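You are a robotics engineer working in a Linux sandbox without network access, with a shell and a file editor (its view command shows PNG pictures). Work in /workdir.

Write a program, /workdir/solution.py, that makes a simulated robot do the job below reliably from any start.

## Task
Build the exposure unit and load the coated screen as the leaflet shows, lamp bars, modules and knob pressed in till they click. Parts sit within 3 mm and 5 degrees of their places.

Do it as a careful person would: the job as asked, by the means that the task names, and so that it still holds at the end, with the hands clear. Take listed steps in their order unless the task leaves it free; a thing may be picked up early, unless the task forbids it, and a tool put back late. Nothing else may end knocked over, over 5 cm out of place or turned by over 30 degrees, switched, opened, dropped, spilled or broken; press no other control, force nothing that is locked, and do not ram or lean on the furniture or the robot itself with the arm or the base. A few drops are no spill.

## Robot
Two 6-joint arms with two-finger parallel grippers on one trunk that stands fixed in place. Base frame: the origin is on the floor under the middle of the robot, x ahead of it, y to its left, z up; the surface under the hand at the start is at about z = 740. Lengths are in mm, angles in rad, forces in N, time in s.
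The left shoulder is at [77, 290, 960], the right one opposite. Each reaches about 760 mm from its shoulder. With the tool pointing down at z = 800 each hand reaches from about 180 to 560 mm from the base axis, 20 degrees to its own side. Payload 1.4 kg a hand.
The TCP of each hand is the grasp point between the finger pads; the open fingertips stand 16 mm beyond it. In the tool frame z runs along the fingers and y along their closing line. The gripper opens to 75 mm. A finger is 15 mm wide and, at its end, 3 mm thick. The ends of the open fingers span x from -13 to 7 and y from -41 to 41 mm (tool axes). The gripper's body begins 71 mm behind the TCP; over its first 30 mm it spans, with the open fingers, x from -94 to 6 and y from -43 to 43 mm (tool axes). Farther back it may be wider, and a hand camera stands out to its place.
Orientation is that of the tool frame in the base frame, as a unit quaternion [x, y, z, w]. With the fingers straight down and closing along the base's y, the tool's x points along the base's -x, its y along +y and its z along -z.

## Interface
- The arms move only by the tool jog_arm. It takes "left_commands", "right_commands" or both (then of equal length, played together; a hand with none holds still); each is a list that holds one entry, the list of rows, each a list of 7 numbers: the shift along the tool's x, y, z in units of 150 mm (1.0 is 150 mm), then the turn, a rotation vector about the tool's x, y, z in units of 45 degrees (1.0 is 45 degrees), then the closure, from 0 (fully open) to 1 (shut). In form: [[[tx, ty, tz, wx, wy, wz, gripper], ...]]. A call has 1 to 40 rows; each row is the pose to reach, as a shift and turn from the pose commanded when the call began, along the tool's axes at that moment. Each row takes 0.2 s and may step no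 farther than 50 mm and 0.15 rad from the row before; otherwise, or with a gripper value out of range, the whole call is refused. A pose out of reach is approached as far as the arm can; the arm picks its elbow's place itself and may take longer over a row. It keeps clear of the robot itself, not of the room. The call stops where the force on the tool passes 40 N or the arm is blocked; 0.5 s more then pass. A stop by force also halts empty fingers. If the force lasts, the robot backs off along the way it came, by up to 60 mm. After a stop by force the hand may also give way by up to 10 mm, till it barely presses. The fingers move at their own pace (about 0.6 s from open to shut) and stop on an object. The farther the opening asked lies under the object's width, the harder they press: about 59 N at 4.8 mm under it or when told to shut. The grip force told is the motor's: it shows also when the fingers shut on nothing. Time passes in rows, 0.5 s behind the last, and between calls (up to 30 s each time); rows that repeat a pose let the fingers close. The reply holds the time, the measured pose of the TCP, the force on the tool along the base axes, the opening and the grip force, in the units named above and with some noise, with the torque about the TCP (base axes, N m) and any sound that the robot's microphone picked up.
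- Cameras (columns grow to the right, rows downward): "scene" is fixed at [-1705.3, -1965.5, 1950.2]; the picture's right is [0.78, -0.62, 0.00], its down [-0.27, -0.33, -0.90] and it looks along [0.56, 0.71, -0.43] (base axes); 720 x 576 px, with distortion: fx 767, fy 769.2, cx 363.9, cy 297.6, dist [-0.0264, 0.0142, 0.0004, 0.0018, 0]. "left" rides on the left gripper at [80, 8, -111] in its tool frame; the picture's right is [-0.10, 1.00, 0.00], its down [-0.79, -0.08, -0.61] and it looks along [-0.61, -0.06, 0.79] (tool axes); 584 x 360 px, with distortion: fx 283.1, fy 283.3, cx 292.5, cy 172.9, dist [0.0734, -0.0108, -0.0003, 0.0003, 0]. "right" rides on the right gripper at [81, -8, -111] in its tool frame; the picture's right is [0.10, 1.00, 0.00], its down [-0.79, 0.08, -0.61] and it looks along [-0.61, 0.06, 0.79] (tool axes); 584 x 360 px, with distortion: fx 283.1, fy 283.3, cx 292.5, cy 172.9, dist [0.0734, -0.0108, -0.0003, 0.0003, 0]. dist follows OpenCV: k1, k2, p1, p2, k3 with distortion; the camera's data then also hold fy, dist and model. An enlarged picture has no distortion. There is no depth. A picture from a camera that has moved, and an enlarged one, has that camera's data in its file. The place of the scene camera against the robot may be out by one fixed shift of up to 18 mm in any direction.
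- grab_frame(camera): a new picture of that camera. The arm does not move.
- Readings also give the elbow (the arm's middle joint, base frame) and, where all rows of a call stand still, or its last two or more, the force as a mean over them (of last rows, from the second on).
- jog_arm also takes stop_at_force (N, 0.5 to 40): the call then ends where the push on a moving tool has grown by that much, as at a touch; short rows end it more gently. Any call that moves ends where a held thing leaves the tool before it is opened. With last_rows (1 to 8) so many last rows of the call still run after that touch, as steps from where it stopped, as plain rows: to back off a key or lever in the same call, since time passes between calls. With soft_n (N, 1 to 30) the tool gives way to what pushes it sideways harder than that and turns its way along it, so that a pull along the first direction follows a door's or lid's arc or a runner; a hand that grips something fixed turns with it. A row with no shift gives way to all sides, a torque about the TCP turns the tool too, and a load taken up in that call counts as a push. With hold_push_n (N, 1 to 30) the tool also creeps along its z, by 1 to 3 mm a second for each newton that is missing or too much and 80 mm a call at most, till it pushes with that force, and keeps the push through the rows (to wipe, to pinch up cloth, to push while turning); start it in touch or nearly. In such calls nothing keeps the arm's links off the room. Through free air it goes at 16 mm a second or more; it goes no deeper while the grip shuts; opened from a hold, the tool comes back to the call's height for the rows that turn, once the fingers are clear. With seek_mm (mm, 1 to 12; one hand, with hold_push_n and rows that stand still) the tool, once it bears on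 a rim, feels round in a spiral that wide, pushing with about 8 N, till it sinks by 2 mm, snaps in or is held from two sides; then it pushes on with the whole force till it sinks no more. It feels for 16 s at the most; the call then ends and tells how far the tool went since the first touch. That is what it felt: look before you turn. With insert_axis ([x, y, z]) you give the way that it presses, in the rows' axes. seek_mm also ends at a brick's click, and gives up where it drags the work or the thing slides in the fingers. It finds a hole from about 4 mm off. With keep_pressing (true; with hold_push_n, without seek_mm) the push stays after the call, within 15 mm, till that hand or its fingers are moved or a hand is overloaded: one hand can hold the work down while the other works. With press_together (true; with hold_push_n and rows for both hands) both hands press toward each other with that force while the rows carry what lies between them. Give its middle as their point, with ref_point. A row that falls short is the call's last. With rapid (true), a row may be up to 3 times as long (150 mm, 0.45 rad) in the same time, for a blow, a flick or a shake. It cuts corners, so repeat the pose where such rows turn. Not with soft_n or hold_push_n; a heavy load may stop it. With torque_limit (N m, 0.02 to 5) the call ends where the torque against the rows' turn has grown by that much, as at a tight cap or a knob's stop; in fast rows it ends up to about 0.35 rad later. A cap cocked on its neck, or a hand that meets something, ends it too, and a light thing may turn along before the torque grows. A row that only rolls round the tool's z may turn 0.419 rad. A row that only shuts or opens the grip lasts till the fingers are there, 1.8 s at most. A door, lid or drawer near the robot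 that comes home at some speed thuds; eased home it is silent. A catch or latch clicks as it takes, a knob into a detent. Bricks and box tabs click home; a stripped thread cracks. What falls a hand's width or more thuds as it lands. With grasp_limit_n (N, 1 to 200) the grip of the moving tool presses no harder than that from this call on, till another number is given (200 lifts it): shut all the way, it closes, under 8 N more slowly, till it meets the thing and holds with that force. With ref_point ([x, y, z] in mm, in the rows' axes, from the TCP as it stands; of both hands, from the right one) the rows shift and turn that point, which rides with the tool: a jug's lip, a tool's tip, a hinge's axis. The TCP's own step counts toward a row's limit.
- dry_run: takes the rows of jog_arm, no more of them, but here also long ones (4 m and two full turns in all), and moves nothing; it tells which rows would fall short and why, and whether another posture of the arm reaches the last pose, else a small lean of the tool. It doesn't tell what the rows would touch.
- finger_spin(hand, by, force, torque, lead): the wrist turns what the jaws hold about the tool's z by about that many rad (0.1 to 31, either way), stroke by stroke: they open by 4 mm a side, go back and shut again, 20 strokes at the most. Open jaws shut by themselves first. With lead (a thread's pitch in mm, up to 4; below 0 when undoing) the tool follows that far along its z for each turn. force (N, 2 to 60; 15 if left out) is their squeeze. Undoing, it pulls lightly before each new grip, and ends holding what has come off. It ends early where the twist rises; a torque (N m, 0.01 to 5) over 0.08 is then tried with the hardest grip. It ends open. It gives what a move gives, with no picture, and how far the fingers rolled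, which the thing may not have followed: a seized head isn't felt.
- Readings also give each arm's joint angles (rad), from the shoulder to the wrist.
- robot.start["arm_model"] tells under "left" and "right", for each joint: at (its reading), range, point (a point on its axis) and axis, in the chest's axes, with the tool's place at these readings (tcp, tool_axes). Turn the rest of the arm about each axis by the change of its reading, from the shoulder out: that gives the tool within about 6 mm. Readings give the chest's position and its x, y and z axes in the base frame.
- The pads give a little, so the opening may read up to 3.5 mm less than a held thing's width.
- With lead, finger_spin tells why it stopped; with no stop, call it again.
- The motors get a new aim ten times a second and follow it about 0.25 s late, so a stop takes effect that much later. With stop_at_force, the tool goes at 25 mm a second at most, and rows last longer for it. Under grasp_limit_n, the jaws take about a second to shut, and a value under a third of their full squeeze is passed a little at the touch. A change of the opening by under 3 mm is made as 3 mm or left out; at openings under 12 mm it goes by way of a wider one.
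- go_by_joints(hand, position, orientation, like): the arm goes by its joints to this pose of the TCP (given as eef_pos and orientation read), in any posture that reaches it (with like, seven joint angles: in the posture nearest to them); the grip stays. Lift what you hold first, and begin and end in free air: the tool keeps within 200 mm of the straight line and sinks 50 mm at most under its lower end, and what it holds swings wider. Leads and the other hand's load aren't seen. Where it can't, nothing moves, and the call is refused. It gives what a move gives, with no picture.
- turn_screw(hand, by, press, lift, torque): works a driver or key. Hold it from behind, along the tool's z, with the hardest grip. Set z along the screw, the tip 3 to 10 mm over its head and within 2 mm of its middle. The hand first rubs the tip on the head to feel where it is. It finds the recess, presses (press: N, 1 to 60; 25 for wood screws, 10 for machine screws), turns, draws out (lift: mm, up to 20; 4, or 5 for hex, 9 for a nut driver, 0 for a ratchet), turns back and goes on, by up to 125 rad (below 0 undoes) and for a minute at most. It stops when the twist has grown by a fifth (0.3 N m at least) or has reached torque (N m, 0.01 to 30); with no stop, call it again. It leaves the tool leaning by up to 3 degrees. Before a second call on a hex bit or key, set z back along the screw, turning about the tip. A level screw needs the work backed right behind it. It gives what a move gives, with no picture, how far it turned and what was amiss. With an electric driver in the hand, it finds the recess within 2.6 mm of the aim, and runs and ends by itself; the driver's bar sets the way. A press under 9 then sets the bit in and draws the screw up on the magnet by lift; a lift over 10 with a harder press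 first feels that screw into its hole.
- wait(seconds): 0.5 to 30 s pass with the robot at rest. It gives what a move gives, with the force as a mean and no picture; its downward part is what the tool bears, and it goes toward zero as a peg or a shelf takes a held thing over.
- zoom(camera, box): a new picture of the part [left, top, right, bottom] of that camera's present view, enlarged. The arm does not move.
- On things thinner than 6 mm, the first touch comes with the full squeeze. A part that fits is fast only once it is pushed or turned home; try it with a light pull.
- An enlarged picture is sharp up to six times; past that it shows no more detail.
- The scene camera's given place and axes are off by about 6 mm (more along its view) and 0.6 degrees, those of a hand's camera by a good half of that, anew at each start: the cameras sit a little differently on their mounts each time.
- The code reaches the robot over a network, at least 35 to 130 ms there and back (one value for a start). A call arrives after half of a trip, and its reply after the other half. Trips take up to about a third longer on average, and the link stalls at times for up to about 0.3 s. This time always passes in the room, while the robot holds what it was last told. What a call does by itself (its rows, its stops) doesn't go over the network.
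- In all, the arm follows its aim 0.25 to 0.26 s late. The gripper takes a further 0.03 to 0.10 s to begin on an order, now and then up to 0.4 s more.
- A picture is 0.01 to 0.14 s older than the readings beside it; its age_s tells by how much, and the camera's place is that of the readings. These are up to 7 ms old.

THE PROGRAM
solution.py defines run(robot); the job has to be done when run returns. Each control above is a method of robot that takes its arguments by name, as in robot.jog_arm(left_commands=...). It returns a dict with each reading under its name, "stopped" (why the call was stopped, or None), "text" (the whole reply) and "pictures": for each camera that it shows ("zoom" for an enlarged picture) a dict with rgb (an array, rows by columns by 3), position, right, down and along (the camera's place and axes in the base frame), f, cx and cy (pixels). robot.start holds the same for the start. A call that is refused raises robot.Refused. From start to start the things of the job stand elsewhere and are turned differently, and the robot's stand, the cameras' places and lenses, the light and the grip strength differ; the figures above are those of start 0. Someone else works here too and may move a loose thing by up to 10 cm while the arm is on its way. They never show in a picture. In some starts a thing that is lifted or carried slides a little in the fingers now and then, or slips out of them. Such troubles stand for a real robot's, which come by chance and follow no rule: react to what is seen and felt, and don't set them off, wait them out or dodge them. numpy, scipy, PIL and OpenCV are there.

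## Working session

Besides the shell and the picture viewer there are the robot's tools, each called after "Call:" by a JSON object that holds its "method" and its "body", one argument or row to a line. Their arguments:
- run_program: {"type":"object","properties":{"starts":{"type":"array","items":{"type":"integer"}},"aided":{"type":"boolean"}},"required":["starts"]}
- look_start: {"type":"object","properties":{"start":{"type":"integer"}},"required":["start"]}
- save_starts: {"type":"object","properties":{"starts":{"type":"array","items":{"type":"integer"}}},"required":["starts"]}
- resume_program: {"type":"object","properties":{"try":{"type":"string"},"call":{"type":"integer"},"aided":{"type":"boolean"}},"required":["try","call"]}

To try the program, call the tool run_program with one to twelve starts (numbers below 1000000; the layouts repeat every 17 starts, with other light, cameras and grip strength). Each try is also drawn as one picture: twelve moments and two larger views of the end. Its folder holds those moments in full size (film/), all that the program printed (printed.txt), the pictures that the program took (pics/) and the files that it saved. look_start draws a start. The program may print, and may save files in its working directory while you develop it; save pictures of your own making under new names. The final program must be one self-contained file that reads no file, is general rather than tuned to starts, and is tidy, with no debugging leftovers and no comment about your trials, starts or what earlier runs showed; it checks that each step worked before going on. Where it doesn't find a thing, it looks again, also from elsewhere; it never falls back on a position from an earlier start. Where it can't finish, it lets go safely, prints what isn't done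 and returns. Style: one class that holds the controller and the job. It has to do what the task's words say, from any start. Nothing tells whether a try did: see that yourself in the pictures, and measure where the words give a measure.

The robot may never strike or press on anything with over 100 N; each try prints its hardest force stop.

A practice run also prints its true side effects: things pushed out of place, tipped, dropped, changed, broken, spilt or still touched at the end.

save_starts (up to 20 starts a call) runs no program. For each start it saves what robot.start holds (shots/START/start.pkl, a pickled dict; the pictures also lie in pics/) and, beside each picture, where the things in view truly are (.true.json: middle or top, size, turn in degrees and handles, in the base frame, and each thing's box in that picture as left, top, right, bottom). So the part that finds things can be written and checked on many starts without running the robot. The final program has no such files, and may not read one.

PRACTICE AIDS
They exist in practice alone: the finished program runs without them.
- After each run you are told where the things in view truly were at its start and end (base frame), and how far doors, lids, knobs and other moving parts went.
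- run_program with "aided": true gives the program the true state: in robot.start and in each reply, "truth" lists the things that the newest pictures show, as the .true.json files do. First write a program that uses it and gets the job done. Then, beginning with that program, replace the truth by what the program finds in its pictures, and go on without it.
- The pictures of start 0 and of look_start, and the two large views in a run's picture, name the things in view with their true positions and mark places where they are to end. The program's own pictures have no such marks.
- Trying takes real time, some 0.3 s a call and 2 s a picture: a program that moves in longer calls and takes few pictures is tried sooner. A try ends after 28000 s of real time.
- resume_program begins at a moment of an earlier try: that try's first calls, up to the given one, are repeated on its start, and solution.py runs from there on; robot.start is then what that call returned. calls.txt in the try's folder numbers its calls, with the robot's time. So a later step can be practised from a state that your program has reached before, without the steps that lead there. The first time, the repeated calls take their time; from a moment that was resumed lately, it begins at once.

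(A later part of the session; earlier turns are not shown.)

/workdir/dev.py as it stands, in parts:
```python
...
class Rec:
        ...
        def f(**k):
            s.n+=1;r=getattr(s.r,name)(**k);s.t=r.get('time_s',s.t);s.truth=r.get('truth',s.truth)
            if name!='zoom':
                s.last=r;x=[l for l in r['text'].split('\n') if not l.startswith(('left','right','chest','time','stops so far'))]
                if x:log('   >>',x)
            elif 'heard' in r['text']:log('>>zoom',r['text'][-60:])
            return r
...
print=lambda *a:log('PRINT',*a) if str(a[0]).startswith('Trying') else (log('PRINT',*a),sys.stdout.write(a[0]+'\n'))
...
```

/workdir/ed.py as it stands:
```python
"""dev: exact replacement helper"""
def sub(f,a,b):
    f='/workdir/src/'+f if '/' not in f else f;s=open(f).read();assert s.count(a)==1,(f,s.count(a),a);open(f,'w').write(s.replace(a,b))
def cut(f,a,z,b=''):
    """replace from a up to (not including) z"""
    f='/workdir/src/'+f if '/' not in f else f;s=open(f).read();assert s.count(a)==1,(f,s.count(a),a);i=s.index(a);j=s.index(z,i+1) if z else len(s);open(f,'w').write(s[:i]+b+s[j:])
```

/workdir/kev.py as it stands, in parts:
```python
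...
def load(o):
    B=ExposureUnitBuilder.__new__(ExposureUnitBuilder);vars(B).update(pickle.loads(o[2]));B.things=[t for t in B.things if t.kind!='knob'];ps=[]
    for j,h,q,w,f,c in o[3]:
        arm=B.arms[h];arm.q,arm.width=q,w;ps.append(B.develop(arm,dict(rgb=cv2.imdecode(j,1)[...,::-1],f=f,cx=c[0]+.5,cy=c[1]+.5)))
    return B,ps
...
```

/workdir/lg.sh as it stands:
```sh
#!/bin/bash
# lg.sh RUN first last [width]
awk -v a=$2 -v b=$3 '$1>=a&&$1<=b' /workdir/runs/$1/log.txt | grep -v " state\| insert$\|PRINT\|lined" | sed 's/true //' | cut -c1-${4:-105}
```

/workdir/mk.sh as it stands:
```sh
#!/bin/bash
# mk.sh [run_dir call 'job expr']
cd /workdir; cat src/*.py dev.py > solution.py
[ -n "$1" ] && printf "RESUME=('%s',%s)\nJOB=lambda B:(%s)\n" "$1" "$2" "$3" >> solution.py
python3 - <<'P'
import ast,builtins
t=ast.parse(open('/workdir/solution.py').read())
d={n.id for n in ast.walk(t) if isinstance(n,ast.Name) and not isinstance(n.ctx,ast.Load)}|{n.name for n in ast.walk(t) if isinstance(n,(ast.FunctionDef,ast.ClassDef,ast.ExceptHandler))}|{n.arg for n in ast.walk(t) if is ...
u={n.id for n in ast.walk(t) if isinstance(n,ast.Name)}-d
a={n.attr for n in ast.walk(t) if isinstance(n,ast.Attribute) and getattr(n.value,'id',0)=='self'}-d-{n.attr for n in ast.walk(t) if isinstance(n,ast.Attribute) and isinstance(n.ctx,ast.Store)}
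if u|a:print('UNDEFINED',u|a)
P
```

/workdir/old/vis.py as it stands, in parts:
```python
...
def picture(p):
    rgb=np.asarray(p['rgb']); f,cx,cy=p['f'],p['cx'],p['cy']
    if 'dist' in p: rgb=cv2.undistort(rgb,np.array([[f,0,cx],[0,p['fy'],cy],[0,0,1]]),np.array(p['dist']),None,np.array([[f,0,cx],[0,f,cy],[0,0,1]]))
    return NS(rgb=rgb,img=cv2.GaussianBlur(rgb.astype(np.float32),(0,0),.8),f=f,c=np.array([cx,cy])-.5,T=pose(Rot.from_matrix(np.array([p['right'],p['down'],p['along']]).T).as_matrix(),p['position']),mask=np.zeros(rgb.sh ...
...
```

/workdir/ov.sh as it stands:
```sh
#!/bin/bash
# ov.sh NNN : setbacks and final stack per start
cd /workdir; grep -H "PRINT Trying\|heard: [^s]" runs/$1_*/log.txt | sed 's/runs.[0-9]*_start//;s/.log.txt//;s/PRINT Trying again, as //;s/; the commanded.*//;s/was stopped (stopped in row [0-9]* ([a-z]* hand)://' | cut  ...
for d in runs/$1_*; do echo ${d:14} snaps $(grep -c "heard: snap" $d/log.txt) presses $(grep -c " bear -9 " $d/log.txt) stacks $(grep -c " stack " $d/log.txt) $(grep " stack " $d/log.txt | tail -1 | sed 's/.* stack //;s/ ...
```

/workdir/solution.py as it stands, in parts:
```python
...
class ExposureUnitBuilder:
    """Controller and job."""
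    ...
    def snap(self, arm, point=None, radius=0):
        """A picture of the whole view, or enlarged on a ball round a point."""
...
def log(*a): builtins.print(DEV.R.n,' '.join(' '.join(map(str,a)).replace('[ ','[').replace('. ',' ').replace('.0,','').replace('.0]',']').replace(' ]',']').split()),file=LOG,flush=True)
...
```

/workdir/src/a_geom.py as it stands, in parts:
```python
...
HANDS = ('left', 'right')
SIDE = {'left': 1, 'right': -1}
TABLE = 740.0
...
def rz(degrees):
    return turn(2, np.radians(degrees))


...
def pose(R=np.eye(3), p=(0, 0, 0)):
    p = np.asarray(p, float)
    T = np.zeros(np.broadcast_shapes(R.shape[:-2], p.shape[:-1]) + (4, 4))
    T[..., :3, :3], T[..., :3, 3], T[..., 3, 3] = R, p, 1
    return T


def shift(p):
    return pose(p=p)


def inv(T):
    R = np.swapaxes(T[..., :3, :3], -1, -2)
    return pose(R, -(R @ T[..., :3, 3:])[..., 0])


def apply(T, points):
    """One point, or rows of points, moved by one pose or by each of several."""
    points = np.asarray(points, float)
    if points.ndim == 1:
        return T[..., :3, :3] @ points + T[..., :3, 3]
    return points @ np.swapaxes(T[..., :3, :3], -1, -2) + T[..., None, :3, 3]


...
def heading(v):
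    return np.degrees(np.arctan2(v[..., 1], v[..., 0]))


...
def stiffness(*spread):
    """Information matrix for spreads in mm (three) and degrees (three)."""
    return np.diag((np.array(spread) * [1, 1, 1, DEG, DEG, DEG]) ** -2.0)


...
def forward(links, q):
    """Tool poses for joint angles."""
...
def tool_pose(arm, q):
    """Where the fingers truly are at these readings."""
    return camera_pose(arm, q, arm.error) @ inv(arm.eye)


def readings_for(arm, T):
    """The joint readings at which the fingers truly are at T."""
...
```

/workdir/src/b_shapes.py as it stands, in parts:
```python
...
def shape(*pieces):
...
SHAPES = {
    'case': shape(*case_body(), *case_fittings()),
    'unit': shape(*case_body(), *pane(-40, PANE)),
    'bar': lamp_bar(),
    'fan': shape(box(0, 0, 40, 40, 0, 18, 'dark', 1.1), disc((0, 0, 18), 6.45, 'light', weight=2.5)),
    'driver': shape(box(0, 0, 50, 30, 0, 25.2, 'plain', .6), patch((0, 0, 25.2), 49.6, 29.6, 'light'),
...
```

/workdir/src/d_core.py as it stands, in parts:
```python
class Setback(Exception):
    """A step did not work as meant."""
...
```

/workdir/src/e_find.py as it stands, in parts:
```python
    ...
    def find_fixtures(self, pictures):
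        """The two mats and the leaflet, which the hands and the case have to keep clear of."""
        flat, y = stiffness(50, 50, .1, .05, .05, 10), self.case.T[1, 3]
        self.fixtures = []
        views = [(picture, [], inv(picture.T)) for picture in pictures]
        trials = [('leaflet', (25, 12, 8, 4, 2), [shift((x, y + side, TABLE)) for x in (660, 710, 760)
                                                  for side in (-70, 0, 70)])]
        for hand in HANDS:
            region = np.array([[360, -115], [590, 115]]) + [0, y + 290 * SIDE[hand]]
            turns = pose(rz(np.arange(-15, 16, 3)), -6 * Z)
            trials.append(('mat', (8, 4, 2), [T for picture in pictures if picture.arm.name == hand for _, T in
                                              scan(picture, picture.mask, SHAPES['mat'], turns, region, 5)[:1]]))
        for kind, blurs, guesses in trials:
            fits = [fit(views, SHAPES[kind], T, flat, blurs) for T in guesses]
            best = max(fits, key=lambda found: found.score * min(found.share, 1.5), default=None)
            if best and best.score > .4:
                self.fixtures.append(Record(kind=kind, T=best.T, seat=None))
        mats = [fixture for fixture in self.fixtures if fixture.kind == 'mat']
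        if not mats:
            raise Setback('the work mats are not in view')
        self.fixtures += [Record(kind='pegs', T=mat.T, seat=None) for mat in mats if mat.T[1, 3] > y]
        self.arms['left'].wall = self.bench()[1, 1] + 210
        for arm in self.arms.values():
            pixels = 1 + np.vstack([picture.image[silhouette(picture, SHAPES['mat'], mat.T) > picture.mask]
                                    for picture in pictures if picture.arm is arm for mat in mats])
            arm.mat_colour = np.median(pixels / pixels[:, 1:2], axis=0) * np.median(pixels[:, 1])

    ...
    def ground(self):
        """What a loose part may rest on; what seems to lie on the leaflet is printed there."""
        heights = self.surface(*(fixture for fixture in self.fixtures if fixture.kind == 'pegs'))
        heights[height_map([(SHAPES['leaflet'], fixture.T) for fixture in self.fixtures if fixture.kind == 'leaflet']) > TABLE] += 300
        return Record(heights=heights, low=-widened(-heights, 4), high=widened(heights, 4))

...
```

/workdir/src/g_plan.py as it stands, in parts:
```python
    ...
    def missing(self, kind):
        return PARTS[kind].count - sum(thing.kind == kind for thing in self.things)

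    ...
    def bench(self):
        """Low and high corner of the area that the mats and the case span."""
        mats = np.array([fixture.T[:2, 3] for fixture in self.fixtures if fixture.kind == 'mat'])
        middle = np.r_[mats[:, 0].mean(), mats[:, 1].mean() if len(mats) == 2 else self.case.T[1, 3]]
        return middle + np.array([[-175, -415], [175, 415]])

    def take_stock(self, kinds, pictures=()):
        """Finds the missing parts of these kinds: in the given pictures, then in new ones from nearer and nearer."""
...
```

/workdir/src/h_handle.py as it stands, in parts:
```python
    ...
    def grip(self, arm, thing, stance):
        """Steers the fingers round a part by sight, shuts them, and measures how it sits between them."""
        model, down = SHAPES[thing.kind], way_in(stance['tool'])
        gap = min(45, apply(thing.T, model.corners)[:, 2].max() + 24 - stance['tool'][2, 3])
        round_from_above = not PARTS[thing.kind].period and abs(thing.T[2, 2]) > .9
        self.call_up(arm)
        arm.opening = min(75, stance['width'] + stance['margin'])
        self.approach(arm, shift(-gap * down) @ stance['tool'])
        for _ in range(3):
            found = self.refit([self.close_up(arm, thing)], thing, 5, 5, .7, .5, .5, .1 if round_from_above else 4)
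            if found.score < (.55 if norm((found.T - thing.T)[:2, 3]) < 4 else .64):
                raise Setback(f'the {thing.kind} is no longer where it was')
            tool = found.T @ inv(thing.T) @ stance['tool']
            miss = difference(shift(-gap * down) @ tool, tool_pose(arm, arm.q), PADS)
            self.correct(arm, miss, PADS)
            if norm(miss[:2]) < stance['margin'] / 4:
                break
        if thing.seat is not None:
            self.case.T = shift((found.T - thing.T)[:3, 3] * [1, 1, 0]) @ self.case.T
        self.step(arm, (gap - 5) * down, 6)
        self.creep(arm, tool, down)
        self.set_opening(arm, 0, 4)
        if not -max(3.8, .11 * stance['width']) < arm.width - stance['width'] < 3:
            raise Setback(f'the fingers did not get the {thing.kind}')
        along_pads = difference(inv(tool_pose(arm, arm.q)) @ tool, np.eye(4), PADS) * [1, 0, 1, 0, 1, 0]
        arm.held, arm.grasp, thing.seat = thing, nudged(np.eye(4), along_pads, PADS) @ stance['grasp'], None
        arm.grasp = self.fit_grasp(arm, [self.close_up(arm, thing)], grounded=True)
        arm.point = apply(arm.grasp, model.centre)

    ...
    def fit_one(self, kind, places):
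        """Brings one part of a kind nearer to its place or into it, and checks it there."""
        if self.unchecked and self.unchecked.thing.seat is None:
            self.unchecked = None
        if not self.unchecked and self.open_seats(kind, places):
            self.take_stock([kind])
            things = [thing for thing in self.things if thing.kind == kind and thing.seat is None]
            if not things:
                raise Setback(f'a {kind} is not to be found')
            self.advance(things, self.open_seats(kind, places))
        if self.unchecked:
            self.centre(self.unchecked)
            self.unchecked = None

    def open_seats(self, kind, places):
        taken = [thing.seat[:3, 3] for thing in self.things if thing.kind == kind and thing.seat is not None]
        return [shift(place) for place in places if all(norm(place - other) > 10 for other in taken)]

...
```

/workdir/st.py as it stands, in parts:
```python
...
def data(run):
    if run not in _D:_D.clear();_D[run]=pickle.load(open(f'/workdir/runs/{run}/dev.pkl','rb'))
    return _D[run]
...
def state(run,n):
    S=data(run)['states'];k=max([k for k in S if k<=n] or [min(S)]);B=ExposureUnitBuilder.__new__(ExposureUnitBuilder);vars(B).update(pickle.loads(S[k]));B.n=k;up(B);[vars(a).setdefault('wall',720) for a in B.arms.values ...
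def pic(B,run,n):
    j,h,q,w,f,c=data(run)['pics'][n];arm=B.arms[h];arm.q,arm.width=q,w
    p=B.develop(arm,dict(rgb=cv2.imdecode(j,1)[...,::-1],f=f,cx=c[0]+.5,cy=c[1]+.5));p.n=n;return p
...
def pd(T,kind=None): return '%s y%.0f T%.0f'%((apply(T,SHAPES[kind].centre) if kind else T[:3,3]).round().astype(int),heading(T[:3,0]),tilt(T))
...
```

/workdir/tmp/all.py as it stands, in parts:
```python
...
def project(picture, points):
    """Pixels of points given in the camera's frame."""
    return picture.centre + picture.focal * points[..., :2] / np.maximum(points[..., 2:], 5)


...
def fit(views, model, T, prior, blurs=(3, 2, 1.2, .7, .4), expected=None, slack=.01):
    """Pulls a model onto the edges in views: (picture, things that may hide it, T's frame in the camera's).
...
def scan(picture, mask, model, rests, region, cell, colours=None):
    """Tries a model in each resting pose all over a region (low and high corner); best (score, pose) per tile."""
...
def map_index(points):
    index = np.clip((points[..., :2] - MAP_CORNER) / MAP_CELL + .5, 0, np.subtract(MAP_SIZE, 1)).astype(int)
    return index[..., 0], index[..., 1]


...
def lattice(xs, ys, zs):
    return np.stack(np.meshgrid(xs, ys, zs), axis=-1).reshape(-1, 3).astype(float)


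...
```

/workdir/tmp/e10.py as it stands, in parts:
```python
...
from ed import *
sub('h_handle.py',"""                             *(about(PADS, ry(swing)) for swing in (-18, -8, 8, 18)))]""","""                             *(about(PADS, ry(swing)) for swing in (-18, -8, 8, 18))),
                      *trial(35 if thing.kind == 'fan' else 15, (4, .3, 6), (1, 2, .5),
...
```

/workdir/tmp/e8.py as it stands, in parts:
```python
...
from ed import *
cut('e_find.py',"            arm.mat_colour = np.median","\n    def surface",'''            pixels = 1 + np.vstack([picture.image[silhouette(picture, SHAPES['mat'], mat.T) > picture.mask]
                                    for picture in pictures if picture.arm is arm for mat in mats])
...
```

```bash
cd /workdir; ./ov.sh 038; grep -c "ask5. m3" runs/038*/log.txt | grep -v ":0"
```

```text
120:170 the right arm  the held thing left the tool
120:268 the left arm was stopped (out of reach).
120:1023 the right arm  the held thing left the tool
124:774 the right arm  the arm was blocked (hand on something outside)
124:1626 a post is not to be found.
124:1748 a post is not to be found.
124:1868 a post is not to be found.
124:1925 the fingers did not get the post.
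124:1936 there is no way to take the post.
124:1955 >> ['heard: pop']
124:2248 a post is not to be found.
124:2256 the case is not in view.
124:2264 the case is not in view.
124:2272 the case is not in view.
124:2280 the case is not in view.
124:2288 the case is not in view.
124:2296 the case is not in view.
124:2304 the case is not in view.
124:2312 the case is not in view.
124:2320 the case is not in view.
126:527 the left arm  the held thing left the tool
129:307 the bar is no longer where it was.
129:766 the left arm  the arm was blocked
130:284 the fingers did not get the bar.
130:369 the fingers did not get the bar.
130:392 the fingers did not get the bar.
130:415 the fingers did not get the bar.
130:438 the fingers did not get the bar.
130:919 the pad is no longer where it was.
133:400 there is no way to take the fan.
137:214 the case is no longer where it was.
137:242 the left arm was stopped (out of reach).
137:634 the post is no longer where it was.
137:657 the post is no longer where it was.
141:688 >> ['head pan, tilt: [0.265, 1.091]', 'heard: pop']
141:1044 >> ['head pan, tilt: [0.265, 1.091]', 'heard: pop']
141:1140 there is no way to take the post.
141:1449 a post is not to be found.
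141:1567 a post is not to be found.
141:1688 a post is not to be found.
141:1806 a post is not to be found.
141:1924 a post is not to be found.
141:2044 a post is not to be found.
141:2167 a post is not to be found.
141:2286 a post is not to be found.
141:2404 a post is not to be found.
120 snaps 8 presses 8 stacks 4 [-0 0.] [-0 0.3] [0.1 0.5] [-1 0.3] [1 0.5 0] [-0 0.3] 0.97
124 snaps 8 presses 12 stacks 0
126 snaps 8 presses 8 stacks 3 [-0.2 -1.2] [-0 -1.3] [-0 -0.2] [-0 -0.3] [-0.7 -0.5 0] [-1 -0.3] 0.96
127 snaps 8 presses 10 stacks 3 [0.8 1.1] [1 1.] [0.3 -0.2] [0 0.] [-0.5 0 0] [0 0.] 0.99
129 snaps 8 presses 9 stacks 3 [1.2 0.7] [1 0.] [-0.2 -0.7] [0 -1.] [-0 0.4 0] [0 0.] 0.97
130 snaps 8 presses 9 stacks 4 [-0.8 0.1] [-0 0.1] [1.3 -0.2] [0.9 0] [-0.1 0.5 0] [0 1.1] 1.00
131 snaps 8 presses 9 stacks 3 [-0.2 -0.2] [-0.6 -0.1] [-0.5 -1.2] [-0.4 -1] [-1.1 -0.9 0] [-0.4 -1] 0.90
132 snaps 8 presses 9 stacks 3 [-1 0.6] [-0.2 0.8] [-0.6 0.5] [0.4 -0.5] [-0.3 0.9 0] [0.8 0.4] 0.98
133 snaps 8 presses 9 stacks 5 [-0.7 -0.3] [-1 -0.3] [0.2 -0.4] [-0 -1.3] [-0.4 -1.2 0] [-0 -1.3] 0.93
135 snaps 8 presses 8 stacks 3 [-0.3 0.9] [-1 1.6] [1.1 0.3] [0.9 0.4] [0.8 0.3 0] [0.9 0.4] 0.97
137 snaps 8 presses 8 stacks 3 [0.1 1.3] [0.9 1.6] [0.6 -0] [1 0.6] [-0 0.5 0] [0.9 1.6] 1.00
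141 snaps 9 presses 10 stacks 0
runs/038_start120/log.txt:2
runs/038_start124/log.txt:1
runs/038_start137/log.txt:2
runs/038_start141/log.txt:1
```

```bash
cd /workdir && mkdir -p old/v038 && cp src/*.py old/v038/; grep "inspect\|plan \|SETB\|pop" runs/038_start141/log.txt | awk '$1>125&&$1<175 || $1>400&&$1<1330' | cut -c1-118 | head -64
```

```text
130 inspect driver 0.00 [450.2 132.6 763.6] y1.7 T18.0 true [674 -151 763] y8 T19
136 inspect driver 0.47 [573.2 115.9 781.8] y91.4 T174.7 true [674 -151 763] y8 T19
142 inspect driver 0.48 [533.3 118.6 793.5] y2.0 T129.4 true [674 -151 763] y8 T19
148 inspect driver 0.60 [450.4 164.4 783] y-180.0 T119.7 true [674 -151 763] y8 T19
154 inspect driver 0.54 [540.2 143 796.2] y-0.3 T168.7 true [674 -151 763] y8 T19
161 inspect knob 0.95 [494.6 -233.3 751.5] y5.0 T90.0
168 inspect post 0.97 [442.5 473.3 780.5] y25.1 T0.1 true [454 469 780] y171 T0
174 inspect post 0.95 [373.1 364 771.5] y4.4 T0.1 true [385 362 771] y-106 T0
420 plan bar 0.8 l@[333 -7 769] tilt7 ask0 m16 -> l@[332 255 772] tilt7 ask0 m8
451 plan bar 4.4 l@[438 -27 772] tilt15 ask6 m16 -> l@[367 260 774] tilt14 ask0 m8
510 plan bar 7.0 r@[504 -13 771] tilt22 ask0 m16 -> r@[376 -31 770] tilt22 ask0 m16 STAGE
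537 inspect bar 0.97 [376.6 -28.3 757.4] y45.0 T0.1 true [384 -31 757] y44 T0
537 plan bar 0.8 l@[377 -27 769] tilt7 ask0 m16 -> l@[404 257 772] tilt7 ask0 m8
565 plan bar 14.9 r@[291 -175 766] tilt0 ask0 m16 -> r@[402 3 772] tilt55 ask55 m3 STAGE
593 inspect bar 0.98 [399.4 11.6 757.5] y179.4 T0.1 true [408 10 757] y179 T0
593 plan bar 1.0 l@[399 12 769] tilt0 ask0 m16 -> l@[439 259 772] tilt0 ask0 m8
624 plan fan 6.2 r@[401 -218 777] tilt8 ask4 m16 -> r@[401 113 794] tilt22 ask0 m8
655 plan driver 31.9 r@[665 -146 772] tilt41 ask3 m16 -> r@[457 110 789] tilt59 ask0 m8
688 >> ['head pan, tilt: [0.265, 1.091]', 'heard: pop']
716 plan knob 8.9 r@[495 -242 758] tilt45 ask2 m16 -> r@[331 88 785] tilt45 ask0 m8
745 plan switch 4.3 r@[553 -154 777] tilt15 ask0 m16 -> r@[325 129 794] tilt14 ask0 m8
818 inspect post 0.00 [782.7 225.4 753.1] y-33.8 T83.5 true [670 360 771] y53 T0
824 inspect post 0.00 [445.6 120.2 774.7] y-9.4 T85.8 true [546 413 780] y-19 T0
830 inspect post 0.51 [288.6 150.6 767] y-0.4 T77.0 true [454 469 780] y170 T0
836 inspect post 0.60 [287.4 312.7 762.2] y178.8 T97.4 true [454 469 780] y170 T0
842 inspect post 0.27 [289 113.1 769] y120.0 T82.0 true [454 469 780] y170 T0
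886 inspect post 0.36 [267 75.3 748] y-179.6 T90.0 true [546 413 780] y-19 T0
892 inspect post 0.53 [727.9 20.8 764.3] y-120.4 T51.4 true [670 360 771] y53 T0
898 inspect post 0.26 [329.9 74 771.8] y90.9 T92.0 true [546 413 780] y-19 T0
904 inspect post 0.55 [268.2 40.9 749.4] y1.5 T87.9 true [454 469 780] y170 T0
910 inspect post 0.32 [463.1 148.6 780.1] y-20.4 T41.5 true [546 413 780] y-19 T0
910 plan post 0.8 l@[442 474 790] tilt7 ask0 m16 -> l@[313 341 794] tilt7 ask0 m8
971 inspect post 0.83 [444.2 119.2 775.3] y-178.6 T89.5 true [325 338 783] y-49 T0
971 plan post 0.8 l@[488 484 790] tilt7 ask0 m16 -> l@[454 345 794] tilt7 ask0 m8
1000 plan post 0.8 l@[535 419 790] tilt7 ask0 m16 -> l@[318 169 794] tilt7 ask0 m8
1031 plan post 18.4 l@[445 119 784] tilt2 ask0 m16 -> l@[367 -4 766] tilt7 ask0 m16 STAGE
1044 >> ['head pan, tilt: [0.265, 1.091]', 'heard: pop']
1057 inspect post 0.35 [361.8 12.3 757.5] y45.7 T90.0 true [307 131 783] y-4 T0
1070 inspect post 0.47 [445.1 59.9 749.1] y-81.1 T90.1 true [307 131 783] y-4 T0
1076 inspect post 0.61 [364 84.1 796.3] y178.6 T35.6 true [307 131 783] y-4 T0
1082 inspect post 0.40 [363.7 170 770.8] y97.8 T116.0 true [307 131 783] y-4 T0
1089 inspect post 0.24 [268.1 -27.8 746] y167.0 T92.1 true [307 131 783] y-4 T0
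1097 inspect post 0.31 [408.2 45.6 755.1] y89.3 T89.5 true [307 131 783] y-4 T0
1103 inspect post 0.36 [441.9 59.8 747.9] y97.2 T90.0 true [307 131 783] y-4 T0
1109 inspect post 0.29 [361.6 21.5 757.1] y-121.7 T90.0 true [307 131 783] y-4 T0
1115 inspect post 0.35 [456.7 61.3 756.1] y-90.7 T111.0 true [307 131 783] y-4 T0
1140 inspect post 0.87 [276 305.7 771.9] y166.8 T180.0 true [288 302 783] y-41 T0
1140 SETBACK in choose there is no way to take the post
1154 inspect post 0.41 [271 308.9 771.3] y112.1 T124.2 true [288 302 783] y-41 T0
1166 inspect post 0.25 [157.4 235.7 749] y88.3 T92.4 true [288 302 783] y-41 T0
1172 inspect post 0.24 [202.6 213.1 771.4] y-172.0 T48.5 true [307 131 783] y-4 T0
1178 inspect post 0.43 [413.5 327.2 764.1] y81.2 T97.6 true [429 317 783] y-100 T0
1184 inspect post 0.45 [298 293 818.4] y-80.2 T71.8 true [288 302 783] y-41 T0
1190 inspect post 0.13 [271.8 232.6 781.8] y80.9 T120.0 true [288 302 783] y-41 T0
1196 inspect post 0.45 [264.5 296 838.1] y-29.4 T32.9 true [288 302 783] y-41 T0
1202 inspect post 0.43 [300.3 320.7 765.1] y-83.9 T89.8 true [288 302 783] y-41 T0
1208 inspect post 0.45 [266.5 358.1 748.4] y-179.0 T90.0 true [288 302 783] y-41 T0
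1232 inspect post 0.14 [623.4 371.3 837.4] y8.3 T95.9 true [670 360 771] y53 T0
1239 inspect post 0.54 [752 12.6 774.9] y90.3 T30.7 true [670 360 771] y53 T0
1245 inspect post 0.36 [402.4 336.7 755.8] y95.6 T98.0 true [429 317 783] y-100 T0
1251 inspect post 0.63 [303.2 329.3 764.1] y96.8 T90.5 true [288 302 783] y-41 T0
1257 inspect post 0.61 [332.7 330.5 766.3] y-83.2 T90.3 true [288 302 783] y-41 T0
1302 inspect post 0.35 [265.7 450.4 747.9] y-179.3 T90.0 true [288 302 783] y-41 T0
1308 inspect post 0.42 [411 315.8 783.5] y10.2 T29.0 true [429 317 783] y-100 T0
```

```bash
cd /workdir && grep -n "leaflet" src/b_shapes.py | cut -c1-200; sed -n '/^def leaflet/,/^$/p' src/b_shapes.py; cat > tp.py <<'E'
from st import *
for run in ('038_start141','038_start124','034_start107','030_start56','027_start39'):
    B=state(run,300);print(run,B.n,[(f.kind,pd(f.T)) for f in B.fixtures[:3]],[pd(t.T,'post') for t in B.things if t.kind=='post' and t.T[0,3]>600])
    g=B.ground();print('  ',g.heights[map_index(np.array([[x,366,0] for x in range(640,690,6)]))])
run='038_start141';B=state(run,300);ims=[]
for n in data(run)['pics']:
    if n<420:
        p=pic(B,run,n);s=apply(inv(p.T),np.array([660,366,772]));u=project(p,s)
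        if s[2]>0 and 10<u[0]<p.rgb.shape[1]-10 and 10<u[1]<p.rgb.shape[0]-10 and not p.mask[int(u[1]),int(u[0])]:
            sc=2.2*s[2]/p.focal;o=cv2.warpAffine(p.rgb[...,::-1].copy(),np.array([[sc,0,130-sc*u[0]],[0,sc,130-sc*u[1]]]),(260,260));cv2.putText(o,str(n),(3,12),0,.45,(0,255,255));ims.append(o)
print(len(ims));cv2.imwrite('m.png',np.hstack(ims[:6]))
E
python3 tp.py
```

```text
187:    'leaflet': shape(solid([ry(26) @ (x, y, z) for x in (0, 3) for y in (-211, 211) for z in (4, 300)], 'light', 0, 10),
228:# The leaflet's steps: a kind of part and its places in the case's frame.
038_start141 364 [('leaflet', '[634 256 740] y2 T0'), ('mat', '[491 528 740] y-1 T0'), ('mat', '[489 -84 740] y-2 T0')] []
   [1060.21 1072.49 1084.77 1097.05 1109.33 1121.61 1133.89 1146.17 1158.45]
038_start124 367 [('leaflet', '[636 257 740] y2 T0'), ('mat', '[491 529 740] y-1 T0'), ('mat', '[491 -85 740] y-2 T0')] []
   [1054.31 1066.59 1078.87 1091.15 1103.43 1115.71 1127.99 1140.27 1152.55]
034_start107 279 [('leaflet', '[724 185 740] y-2 T0'), ('mat', '[490 529 740] y-1 T0'), ('mat', '[490 -84 740] y-2 T0')] ['[660 365 772] y107 T0']
   [740.   740.   740.   803.03 795.72 740.   740.   740.   740.  ]
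030_start56 299 [('leaflet', '[724 185 740] y-3 T0'), ('mat', '[491 529 740] y-1 T0'), ('mat', '[490 -84 740] y-2 T0')] ['[662 367 772] y-14 T0']
   [740.  740.  740.  795.7 803.  740.  740.  740.  740. ]
027_start39 299 [('leaflet', '[723 186 740] y-2 T0'), ('mat', '[489 529 740] y-1 T0'), ('mat', '[490 -83 740] y-2 T0')] ['[662 368 772] y10 T0']
   [740.   740.   740.   795.7  803.01 740.   740.   740.   740.  ]
21
```

View /workdir/m.png

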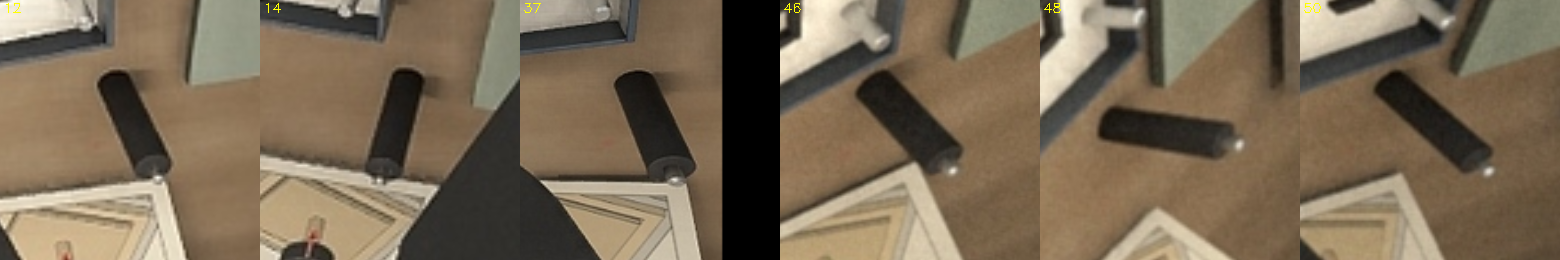

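```bash
cd /workdir && sed -n 185,190p src/b_shapes.py | cut -c1-170; grep -n "^CREAM\|^WHITE\|^BLACK" src/b_shapes.py; cat > lf.py <<'E'
from st import *
import os,collections
D=collections.defaultdict(list);out=[]
for f in sorted(glob.glob('runs/02[5-7]_*/dev.pkl')+glob.glob('runs/03[048]_*/dev.pkl')):
    run=f.split('/')[1]
    if not data(run)['states']:continue
    B=state(run,0);L=[f for f in B.fixtures if f.kind=='leaflet'];m=B.bench().mean(0);k=int(run.split('start')[1])
    D[k%17].append('%d:%s'%(k,','.join(map(str,np.r_[L[0].T[:2,3]-m,heading(L[0].T[:3,0])].round().astype(int))) if L else '-')+('!'*(sum(f.kind=='mat' for f in B.fixtures)!=2)))
    out.append((run,0,pickle.dumps(dict(vars(B))),[v for n,v in data(run)['pics'].items() if n<28]))
for k in sorted(D):print(k,*D[k])
pickle.dump(out,open('wset.pkl','wb'))
E
python3 lf.py
```

```text
    'mat': shape(box(0, 0, 350, 250, 0, MAT, 'green', 0, 10)),
    'pegs': shape(*[cylinder(x, -93, 3.5, MAT, 21, 'gold') for x in range(-158, 0, 45)]),
    'leaflet': shape(solid([ry(26) @ (x, y, z) for x in (0, 3) for y in (-211, 211) for z in (4, 300)], 'light', 0, 10),
                     solid([(x, y, z) for x, z in ((6, 0), (140, 0), (140, 270)) for y in (-205, 205)], 'plain',
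                           weight=0)),
}
195:BLACK, GREY = ((-3, -.35), (-.03, .17), (-.08, .17)), ((-.9, 2), (-.03, .12), (.02, .22))
0 17:211,-71,-3 34:211,-70,-3
1 18:245,-17,-7 35:246,-17,-7 120:246,-17,-7 137:245,-17,-7
2 19:248,-51,8 36:249,-51,8
3 20:204,-76,0 37:205,-76,1 54:204,-76,1
4 21:241,-59,0 38:242,-59,0
5 22:232,-38,-3 39:233,-38,-2 39:233,-37,-2 56:233,-37,-3 107:233,-38,-2 124:145,34,2 141:144,34,2
6 23:238,-92,-2 40:238,-92,-2 57:237,-93,-3
7 24:231,5,-3 41:231,6,-3 126:232,6,-4
8 25:216,4,-1 42:214,3,-1 42:216,4,-1 59:216,4,-1 110:216,3,-1 127:216,4,-1
9 26:224,-14,-7 43:225,-13,-7 43:224,-14,-7
10 27:231,-96,8 44:231,-97,8 129:231,-97,8
11 28:242,-93,-2 28:241,-94,-3 28:208,82,-4 45:209,92,-4 62:208,72,-4 130:209,83,-4
12 29:243,41,-1 46:244,41,-1 131:244,41,-1
13 30:233,-12,7 47:234,-12,7 64:233,-12,7 132:233,-11,7
14 31:239,1,4 48:240,1,4 133:239,1,4
15 32:241,-9,-3 32:242,-9,-3 32:242,-9,-3 49:242,-10,-3
16 33:224,-78,5 50:225,-78,5 67:224,-77,5 135:225,-77,4
```

```bash
cd /workdir && cat > lf2.py <<'E'
from kev import *
import time
W=[o for o in pickle.load(open('wset.pkl','rb')) if o[0]>='027']
def one(o):
    B,ps=load(o);views=[(p,[],inv(p.T)) for p in ps];m=B.bench().mean(0);t=time.process_time()
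    fits=[fit(views,SHAPES['leaflet'],T,stiffness(30,30,.1,.05,.05,8),(18,12,8,4,2)) for T in shift(lattice(m[0]+[200,225,250] if 0 else m[0]+np.array([200,225,250]),m[1]+np.arange(-120,121,40),[TABLE]))]
    key=lambda f:f.score*min(f.share,1.5);fits.sort(key=lambda f:-f.merit);b=fits[0];c=next(f for f in fits if norm((f.T-b.T)[:2,3])>25)
    d=lambda f:'%s m%.0f k%.2f s%.2f'%((f.T[:2,3]-m).round().astype(int),f.merit,key(f),f.score)
    return int(o[0].split('start')[1])%17,b.merit/c.merit,key(b)/max(key(f) for f in fits if norm((f.T-b.T)[:2,3])>25),d(b),d(c),round(time.process_time()-t)
R=sorted(Pool(2).map(one,W));seen=set()
for r in R:
    if r[0] not in seen or r[0] in(5,11) or min(r[1:3])<1.1:print(r[0],'%.2f %.2f'%r[1:3],*r[3:]);seen.add(r[0])
E
python3 lf2.py
```

```text
0 1.41 1.21 [211 -70] m160 k1.43 s0.95 [215  -7] m113 k1.18 s0.79 1
1 1.32 1.14 [245 -17] m154 k1.45 s0.97 [253  45] m116 k1.27 s0.85 1
2 1.22 1.11 [249 -51] m99 k1.11 s0.99 [242  -4] m82 k1.00 s0.90 1
3 1.29 1.12 [204 -76] m151 k1.43 s0.95 [203 -13] m117 k1.27 s0.85 1
4 1.39 1.22 [242 -59] m136 k1.50 s1.00 [242   4] m98 k1.22 s0.82 1
5 1.23 1.15 [233 -38] m102 k1.10 s0.98 [236  25] m83 k0.93 s0.89 1
5 1.27 1.17 [232 -38] m98 k1.08 s0.99 [235  26] m77 k0.88 s0.90 1
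5 1.31 1.16 [233 -38] m102 k1.11 s0.98 [236  25] m78 k0.88 s0.87 1
5 1.32 1.20 [233 -37] m109 k1.15 s1.00 [236  25] m82 k0.90 s0.89 1
5 1.34 1.18 [233 -37] m103 k1.12 s0.99 [236  26] m77 k0.90 s0.90 1
6 1.27 1.18 [237 -93] m115 k1.33 s0.98 [240 -30] m90 k1.12 s0.81 1
7 1.43 1.20 [232   6] m97 k1.08 s0.99 [228 -58] m68 k0.90 s0.71 1
8 1.24 1.18 [216   4] m143 k1.50 s1.00 [216  42] m116 k1.27 s0.85 1
9 1.24 1.16 [225 -13] m109 k1.20 s0.95 [233  48] m88 k0.93 s0.90 1
10 1.46 1.31 [231 -97] m163 k1.50 s1.00 [223 -35] m111 k1.14 s0.76 1
11 1.49 1.24 [ 239 -133] m115 k1.47 s0.98 [242 -91] m77 k1.19 s0.79 1
11 1.49 1.32 [ 239 -133] m129 k1.49 s1.00 [242 -84] m86 k1.13 s0.76 1
11 1.51 1.35 [ 239 -133] m113 k1.46 s1.00 [242 -83] m75 k1.08 s0.74 1
11 9.29 1.70 [ 238 -132] m114 k1.42 s1.00 [210 -86] m12 k0.80 s0.53 1
12 1.44 1.20 [244  41] m153 k1.50 s1.00 [245 104] m107 k1.25 s0.83 1
13 1.45 1.17 [233 -12] m141 k1.47 s0.98 [226  50] m98 k1.15 s0.77 1
14 1.39 1.26 [239   1] m125 k1.46 s1.00 [237  49] m90 k1.16 s0.81 1
15 1.34 1.18 [242  -9] m137 k1.49 s1.00 [245  53] m102 k1.27 s0.85 1
16 1.27 1.20 [225 -77] m148 k1.47 s0.98 [220 -16] m116 k1.23 s0.82 1
```

```bash
cd /workdir && python3 - <<'E'
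from ed import *
cut('e_find.py',"        flat, y = stiffness(50","        self.fixtures += [Record(kind='pegs'",'''        views, y = [(picture, [], inv(picture.T)) for picture in pictures], self.case.T[1, 3]

        def best_of(kind, blurs, guesses):
            fits = [fit(views, SHAPES[kind], T, stiffness(40, 40, .1, .05, .05, 10), blurs) for T in guesses]
            fits.sort(key=lambda found: -found.score * min(found.share, 1.5))
            return [Record(kind=kind, T=found.T, seat=None) for found in fits[:1] if found.score > .4]

        mats, turns = [], pose(rz(np.arange(-15, 16, 3)), -6 * Z)
        for hand in HANDS:
            region = np.array([[360, -115], [590, 115]]) + [0, y + 290 * SIDE[hand]]
            mats += best_of('mat', (8, 4, 2), [T for picture in pictures if picture.arm.name == hand for _, T in
                                               scan(picture, picture.mask, SHAPES['mat'], turns, region, 5)[:1]])
        if not mats:
            raise Setback('the work mats are not in view')
        self.fixtures = list(mats)
        behind = lattice(range(175, 276, 25), range(-180, 181, 30), [0]) + [*self.bench().mean(0), TABLE]
        self.fixtures += best_of('leaflet', (18, 12, 8, 4, 2), shift(behind))
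''')
sub('h_handle.py','''            self.take_stock([kind])
            things = [thing for thing in self.things if thing.kind == kind and thing.seat is None]
''','''            if self.missing(kind) == len(self.open_seats(kind, places)):
                self.take_stock([kind])
            things = [thing for thing in self.things if thing.kind == kind and thing.seat is None]
''')
E
cat > lf3.py <<'E'
from kev import *
import collections
def one(o):
    B,ps=load(o);old=B.bench();B.find_fixtures(ps);m=B.bench().mean(0);L=B.fixtures[2]
    return int(o[0].split('start')[1])%17,np.r_[L.T[:2,3]-m,heading(L.T[:3,0]),np.abs(old-B.bench()).max()]
D=collections.defaultdict(list)
for k,v in Pool(2).map(one,pickle.load(open('wset.pkl','rb'))):D[k].append(v)
print(*['%d %s %.0f;'%(k,np.median(D[k],0)[:3].round(),np.ptp(D[k],axis=0).max()) for k in sorted(D)])
E
python3 lf3.py; ./lg.sh 038_start130 274 470 125 | grep "plan\|shut\|inspect\|refit"; ./lg.sh 038_start141 1031 1044 125
```

```text
0 [211. -70.  -3.] 1; 1 [246. -17.  -7.] 1; 2 [248. -51.   8.] 0; 3 [203. -76.   1.] 2; 4 [241. -59.  -0.] 1; 5 [233. -38.  -2.] 88; 6 [238. -92.  -2.] 1; 7 [231.   6.  -3.] 1; 8 [215.   4.  -1.] 2; 9 [224. -14.  -7.] 1; 10 [231. -97.   8.] 1; 11 [ 239. -133.   -3.] 2; 12 [244.  41.  -1.] 1; 13 [233. -12.   7.] 1; 14 [239.   1.   4.] 1; 15 [242.  -9.  -3.] 1; 16 [224. -77.   5.] 1;
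275 plan bar 8.3 r@[517 -158 771] tilt30 ask0 m16 -> r@[398 140 773] tilt30 ask0 m8
278 refit bar 1.00 n173 [0 2.2 -0 0.6 -0.1 0.1]
284 shut w 0.0 want 14.0 at [530.3 -153.7 787.5] truth [520 -149 757] y-87 T0
298 inspect bar 0.92 [516.8 -153.6 757.2] y93.3 T0.1 [520 -149 757] y-87 T0
298 plan bar 6.9 r@[385 -161 768] tilt0 ask0 m16 -> r@[364 -174 768] tilt0 ask0 m16 STAGE
302 refit bar 0.98 n173 [-0.6 0.4 0.3 0.3 -0.1 0.2]
306 shut w 13.0 want 14.0 at [383.8 -160.9 767.8] truth [387 -157 757] y-87 T0
322 inspect bar 0.96 [362.8 -175.7 757.3] y60.5 T0.2 [367 -170 757] y-119 T0
322 plan bar 2.4 l@[364 -173 771] tilt22 ask0 m16 -> l@[399 140 774] tilt22 ask0 m8
327 refit bar 0.85 n208 [-1.1 -0.2 0.4 -0.1 -0.4 0.1]
333 shut w 13.1 want 14.0 at [366 -171.3 768.6] truth [368 -171 757] y-119 T0
341 refit case 0.86 n322 [-1.6 4.5 0.5 -0.1 0.3 0.3]
358 plan bar 6.6 r@[517 -155 769] tilt7 ask0 m16 -> r@[413 -126 768] tilt7 ask0 m16 STAGE
363 refit bar 0.97 n173 [0.6 -0.6 0.2 -0.3 0 -0.1]
369 shut w 0.0 want 14.0 at [532 -152.3 787.3] truth [520 -149 757] y-87 T0
382 inspect bar 0.92 [517.5 -153.7 757.3] y93.3 T0.1 [520 -149 757] y-87 T0
382 plan bar 7.5 r@[517 -153 769] tilt7 ask0 m16 -> r@[425 -126 768] tilt7 ask0 m16 STAGE
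386 refit bar 0.99 n173 [-1.1 0.8 -0.2 0.6 0 0.1]
392 shut w 0.0 want 14.0 at [531 -151.9 787] truth [520 -149 757] y-87 T0
406 inspect bar 0.95 [516.8 -153.8 757.4] y93.2 T0.1 [520 -149 757] y-87 T0
406 plan bar 8.9 r@[517 -157 771] tilt22 ask0 m16 -> r@[532 -10 761] tilt22 ask0 m16 STAGE
409 refit bar 0.88 n208 [-0.3 1.2 0.3 0.1 0.3 0.6]
415 shut w 0.0 want 14.0 at [533 -150.2 787.4] truth [520 -149 757] y-87 T0
428 inspect bar 0.94 [516.7 -153.3 757.6] y93.1 T0.1 [520 -149 757] y-87 T0
428 plan bar 7.7 r@[517 -153 769] tilt0 ask0 m16 -> r@[364 -162 768] tilt0 ask0 m16 STAGE
432 refit bar 0.98 n173 [0.6 0.8 0.2 0.6 0.1 0.2]
438 shut w 0.0 want 14.0 at [519.4 -151.7 766] truth [510 -150 757] y-79 T0
452 inspect bar 0.93 [497.9 -156.3 757.4] y100.0 T0.0 [501 -152 757] y-80 T0
452 plan bar 11.6 r@[498 -156 769] tilt0 ask0 m16 -> r@[376 -174 768] tilt0 ask0 m16 STAGE
456 refit bar 0.98 n173 [-0.8 0.8 0 0.4 0.1 0.2]
461 shut w 13.2 want 14.0 at [496.7 -155.2 766.5] truth [500 -152 757] y-80 T0
1031 refit post 0.85 n162 [-0.1 0.4 -0.8 -0.2 -0.1 8.1]
1031 check post [-0.3 -0.1 0] [-0.2 0.2] 0.85
1031 plan post 18.4 l@[445 119 784] tilt2 ask0 m16 -> l@[367 -4 766] tilt7 ask0 m16 STAGE
1032 >> ['head pan, tilt: [0.265, 1.091]']
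1033 >> ['head pan, tilt: [0.265, 1.091]']
1034 refit post 0.79 n51 [1.1 2.5 -2 0.5 0 0.7]
1034 correct [1 2.5 -2.6 0.9 0.3 0.6]
1035 >> ['head pan, tilt: [0.265, 1.091]']
1036 >> ['head pan, tilt: [0.265, 1.091]']
1037 >> ['head pan, tilt: [0.265, 1.091]']
1038 >> ['head pan, tilt: [0.265, 1.091]']
1039 >> ['head pan, tilt: [0.265, 1.091]']
1040 >> ['head pan, tilt: [0.265, 1.091]']
1040 shut w 56.6 want 63.0 at [445.3 118.9 781.9] truth [327 166 783] y-15 T0
1041 grasp1 0.85 n28 [1.6 -0.1 0.1 -0.1 0 0.4]
1041 picked post w 56.6 sag [-0.3 -2.6 2 -1 0.1 0.2]
1042 >> ['head pan, tilt: [0.265, 1.091]']
1043 >> ['head pan, tilt: [0.265, 1.091]']
1043 set_down
1044 >> ['head pan, tilt: [0.265, 1.091]', 'heard: pop']
```

```bash
cd /workdir && python3 - <<'E'
from ed import *
sub('h_handle.py',"-max(3.8, .11 * stance['width'])","-np.clip(.11 * stance['width'], 3.8, 5)")
sub('e_find.py',"fits.sort(key=lambda found: -found.score * min(found.share, 1.5))","fits.sort(key=lambda found: -found.merit)")
E
python3 lf3.py; ./lg.sh 038_start130 358 371 125; ./lg.sh 038_start130 428 440 125; cat > t130.py <<'E'
from st import *
run='038_start130';B=state(run,358);a=B.arms['right']
for n in data(run)['pics']:
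    if 358<n<369 or 428<n<438 or 452<n<463:
        q=data(run)['pics'][n][2];print(n,q,tool_pose(a,q)[:3,3])
T=tool_pose(a,data(run)['pics'][363][2])
for d in range(0,30,5):
    q=readings_for(a,shift(-d*Z)@T);print(d,q,tool_pose(a,q)[:3,3],forward(a.links,q)[:3,3])
print(a.error)
E
python3 t130.py; sed -n '/^# What parts an arm/,$p' src/a_geom.py
```

```text
0 [211. -70.  -3.] 1; 1 [246. -17.  -7.] 1; 2 [248. -51.   8.] 0; 3 [203. -76.   1.] 1; 4 [241. -59.  -0.] 1; 5 [233. -38.  -2.] 2; 6 [238. -92.  -2.] 1; 7 [231.   6.  -3.] 1; 8 [215.   4.  -1.] 2; 9 [224. -14.  -7.] 1; 10 [231. -97.   8.] 1; 11 [ 239. -133.   -3.] 2; 12 [244.  41.  -1.] 1; 13 [233. -12.   7.] 1; 14 [239.   1.   4.] 1; 15 [242.  -9.  -3.] 1; 16 [224. -77.   5.] 1;
358 plan bar 6.6 r@[517 -155 769] tilt7 ask0 m16 -> r@[413 -126 768] tilt7 ask0 m16 STAGE
363 refit bar 0.97 n173 [0.6 -0.6 0.2 -0.3 0 -0.1]
363 correct [0.2 0.7 -0.4 -0.4 0.2 -0.2]
369 shut w 0.0 want 14.0 at [532 -152.3 787.3] truth [520 -149 757] y-87 T0
369 SETBACK in grip the fingers did not get the bar
370 bear 0 [532.53 -151.72 788.87] F [4 1 1]
428 inspect bar 0.94 [516.7 -153.3 757.6] y93.1 T0.1 [520 -149 757] y-87 T0
428 plan bar 7.7 r@[517 -153 769] tilt0 ask0 m16 -> r@[364 -162 768] tilt0 ask0 m16 STAGE
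432 refit bar 0.98 n173 [0.6 0.8 0.2 0.6 0.1 0.2]
432 correct [0.6 1.8 -0.7 0.4 0.6 0.5]
438 shut w 0.0 want 14.0 at [519.4 -151.7 766] truth [510 -150 757] y-79 T0
438 SETBACK in grip the fingers did not get the bar
439 bear 0 [519.91 -152.16 767.11] F [3 1 0]
363 [ 0.16  0.94 -0.32 -0.65  0.17 -1.68] [ 517.31 -156.04  789.18]
432 [ 0.39  1.04 -0.54 -0.52  0.03  1.23] [ 516.68 -154.33  789.78]
456 [ 0.41  0.93 -0.33 -0.62  0.03  1.33] [ 497.42 -155.35  788.85]
462 [ 0.41  0.97 -0.31 -0.68  0.05  1.34] [ 496.68 -155.23  766.46]
0 [ 0.16  0.94 -0.32 -0.65  0.17 -1.68] [ 517.31 -156.04  789.17] [ 520.95 -150.77  791.27]
5 [ 0.16  0.95 -0.31 -0.67  0.17 -1.68] [ 517.31 -156.04  784.17] [ 520.94 -150.77  786.27]
10 [ 0.16  0.96 -0.31 -0.68  0.17 -1.68] [ 517.31 -156.04  779.17] [ 520.92 -150.77  781.26]
15 [ 0.16  0.97 -0.3  -0.69  0.17 -1.68] [ 517.31 -156.04  774.17] [ 520.91 -150.77  776.26]
20 [ 0.16  0.98 -0.3  -0.71  0.17 -1.68] [ 517.31 -156.04  769.17] [ 520.89 -150.77  771.26]
25 [ 0.16  0.99 -0.3  -0.72  0.17 -1.68] [ 517.31 -156.04  764.17] [ 520.88 -150.77  766.26]
[-0.22 -0.94 -0.36  0.07 -0.52  0.01  0.36  0.35  0.01  1.05 -2.15  0.06  0.55  0.73  0.14  2.4  -2.74  0.86 -0.1   0.15  0.02]
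# What parts an arm from its readings: base shift and tilt, joint offsets, wrist sag, camera shift and turn.
ERROR_MEAN = np.array([0, 0, 0, 0, -.8, 0, 0, .35, 0, .5, 0, 0, .55, .7, .4, 0, 0, 0, 0, 0, 0])
ERROR_SPREAD = np.array([9, 5, 2, .25, .3, .1, .6, .5, .4, 2.2, 1.8, 1.8, .15, .25, .5, 2.5, 2.5, 5, .3, .3, .3])


def offset_pose(six, pivot=np.zeros(3)):
    return shift(six[:3]) @ about(pivot, rotation(six[3:] * DEG))


def joint_errors(error, q):
    """True joint angles less the read ones; the wrist yields to the hand's weight."""
    level = turn(1, q[..., 1:4].sum(-1))
    hand = level @ turn(0, q[..., 4]) @ turn(2, q[..., 5])
    torque = np.cross(hand @ [-.14, 0, -.56] - level @ [0, 0, .74], -Z)
    sag = np.stack([torque[..., 1], (torque * level[..., 0]).sum(-1), (torque * hand[..., 2]).sum(-1)], axis=-1)
    return (error[6:12] + np.concatenate([0 * sag, sag * error[12:15]], axis=-1)) * DEG


def camera_pose(arm, q, error):
    true = forward(arm.links, q + joint_errors(error, q))
    return offset_pose(error[:6], arm.links.base) @ true @ arm.mount @ offset_pose(error[15:])


def tool_pose(arm, q):
    """Where the fingers truly are at these readings."""
    return camera_pose(arm, q, arm.error) @ inv(arm.eye)


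def readings_for(arm, T):
    """The joint readings at which the fingers truly are at T."""
    error = arm.error
    base, camera = offset_pose(error[:6], arm.links.base), arm.mount @ offset_pose(error[15:])
    q = joints(arm.links, inv(base) @ T @ (arm.eye @ inv(camera)))
    return q - joint_errors(error, q - error[6:12] * DEG)
```

```bash
cd /workdir; grep -n "^LAG\|^BULK\|^YIELD" -A1 src/*.py | cut -c1-170; grep -n "'pad': shape" -A1 src/b_shapes.py | cut -c1-170; ./mk.sh 038_start130 358 "B.fit_one(*FITTING[0])" && cat >> solution.py <<'E'
_step=ExposureUnitBuilder.step
def step(s,arm,move,stride=12,push=None):
    n=4 if norm(move)>12 else 1
    for k in range(n+1):
        if k:_step(s,arm,move/n,stride,push)
        log('STEP',tool_pose(arm,arm.q)[:3,3].round(1),tool_pose(arm,arm.aim)[:3,3].round(1),((arm.q-arm.aim)*1000).round(),(arm.trim*1000).round(),np.round(DEV.R.last[arm.name+'_ft_force']))
    s.snap(arm)
ExposureUnitBuilder.step=step
E
```

```text
src/a_geom.py:164:LAG = np.array([3.5, 8, 7, 7, 5, 4]) / 1000
src/a_geom.py-165-GIVE = 1 / np.array([80e3, 80e3, 80e3, 10e3, 10e3, 10e3])
182:    'pad': shape(box(0, 0, 120, 90, 0, 16.2, 'dark', 0, 5), box(0, 0, 120, 90, 16.2, 20.7, 'plain', .7, 5),
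183-                 cylinder(0, 0, 7.3, 20.7, 62, 'steel', 1.5)),
```

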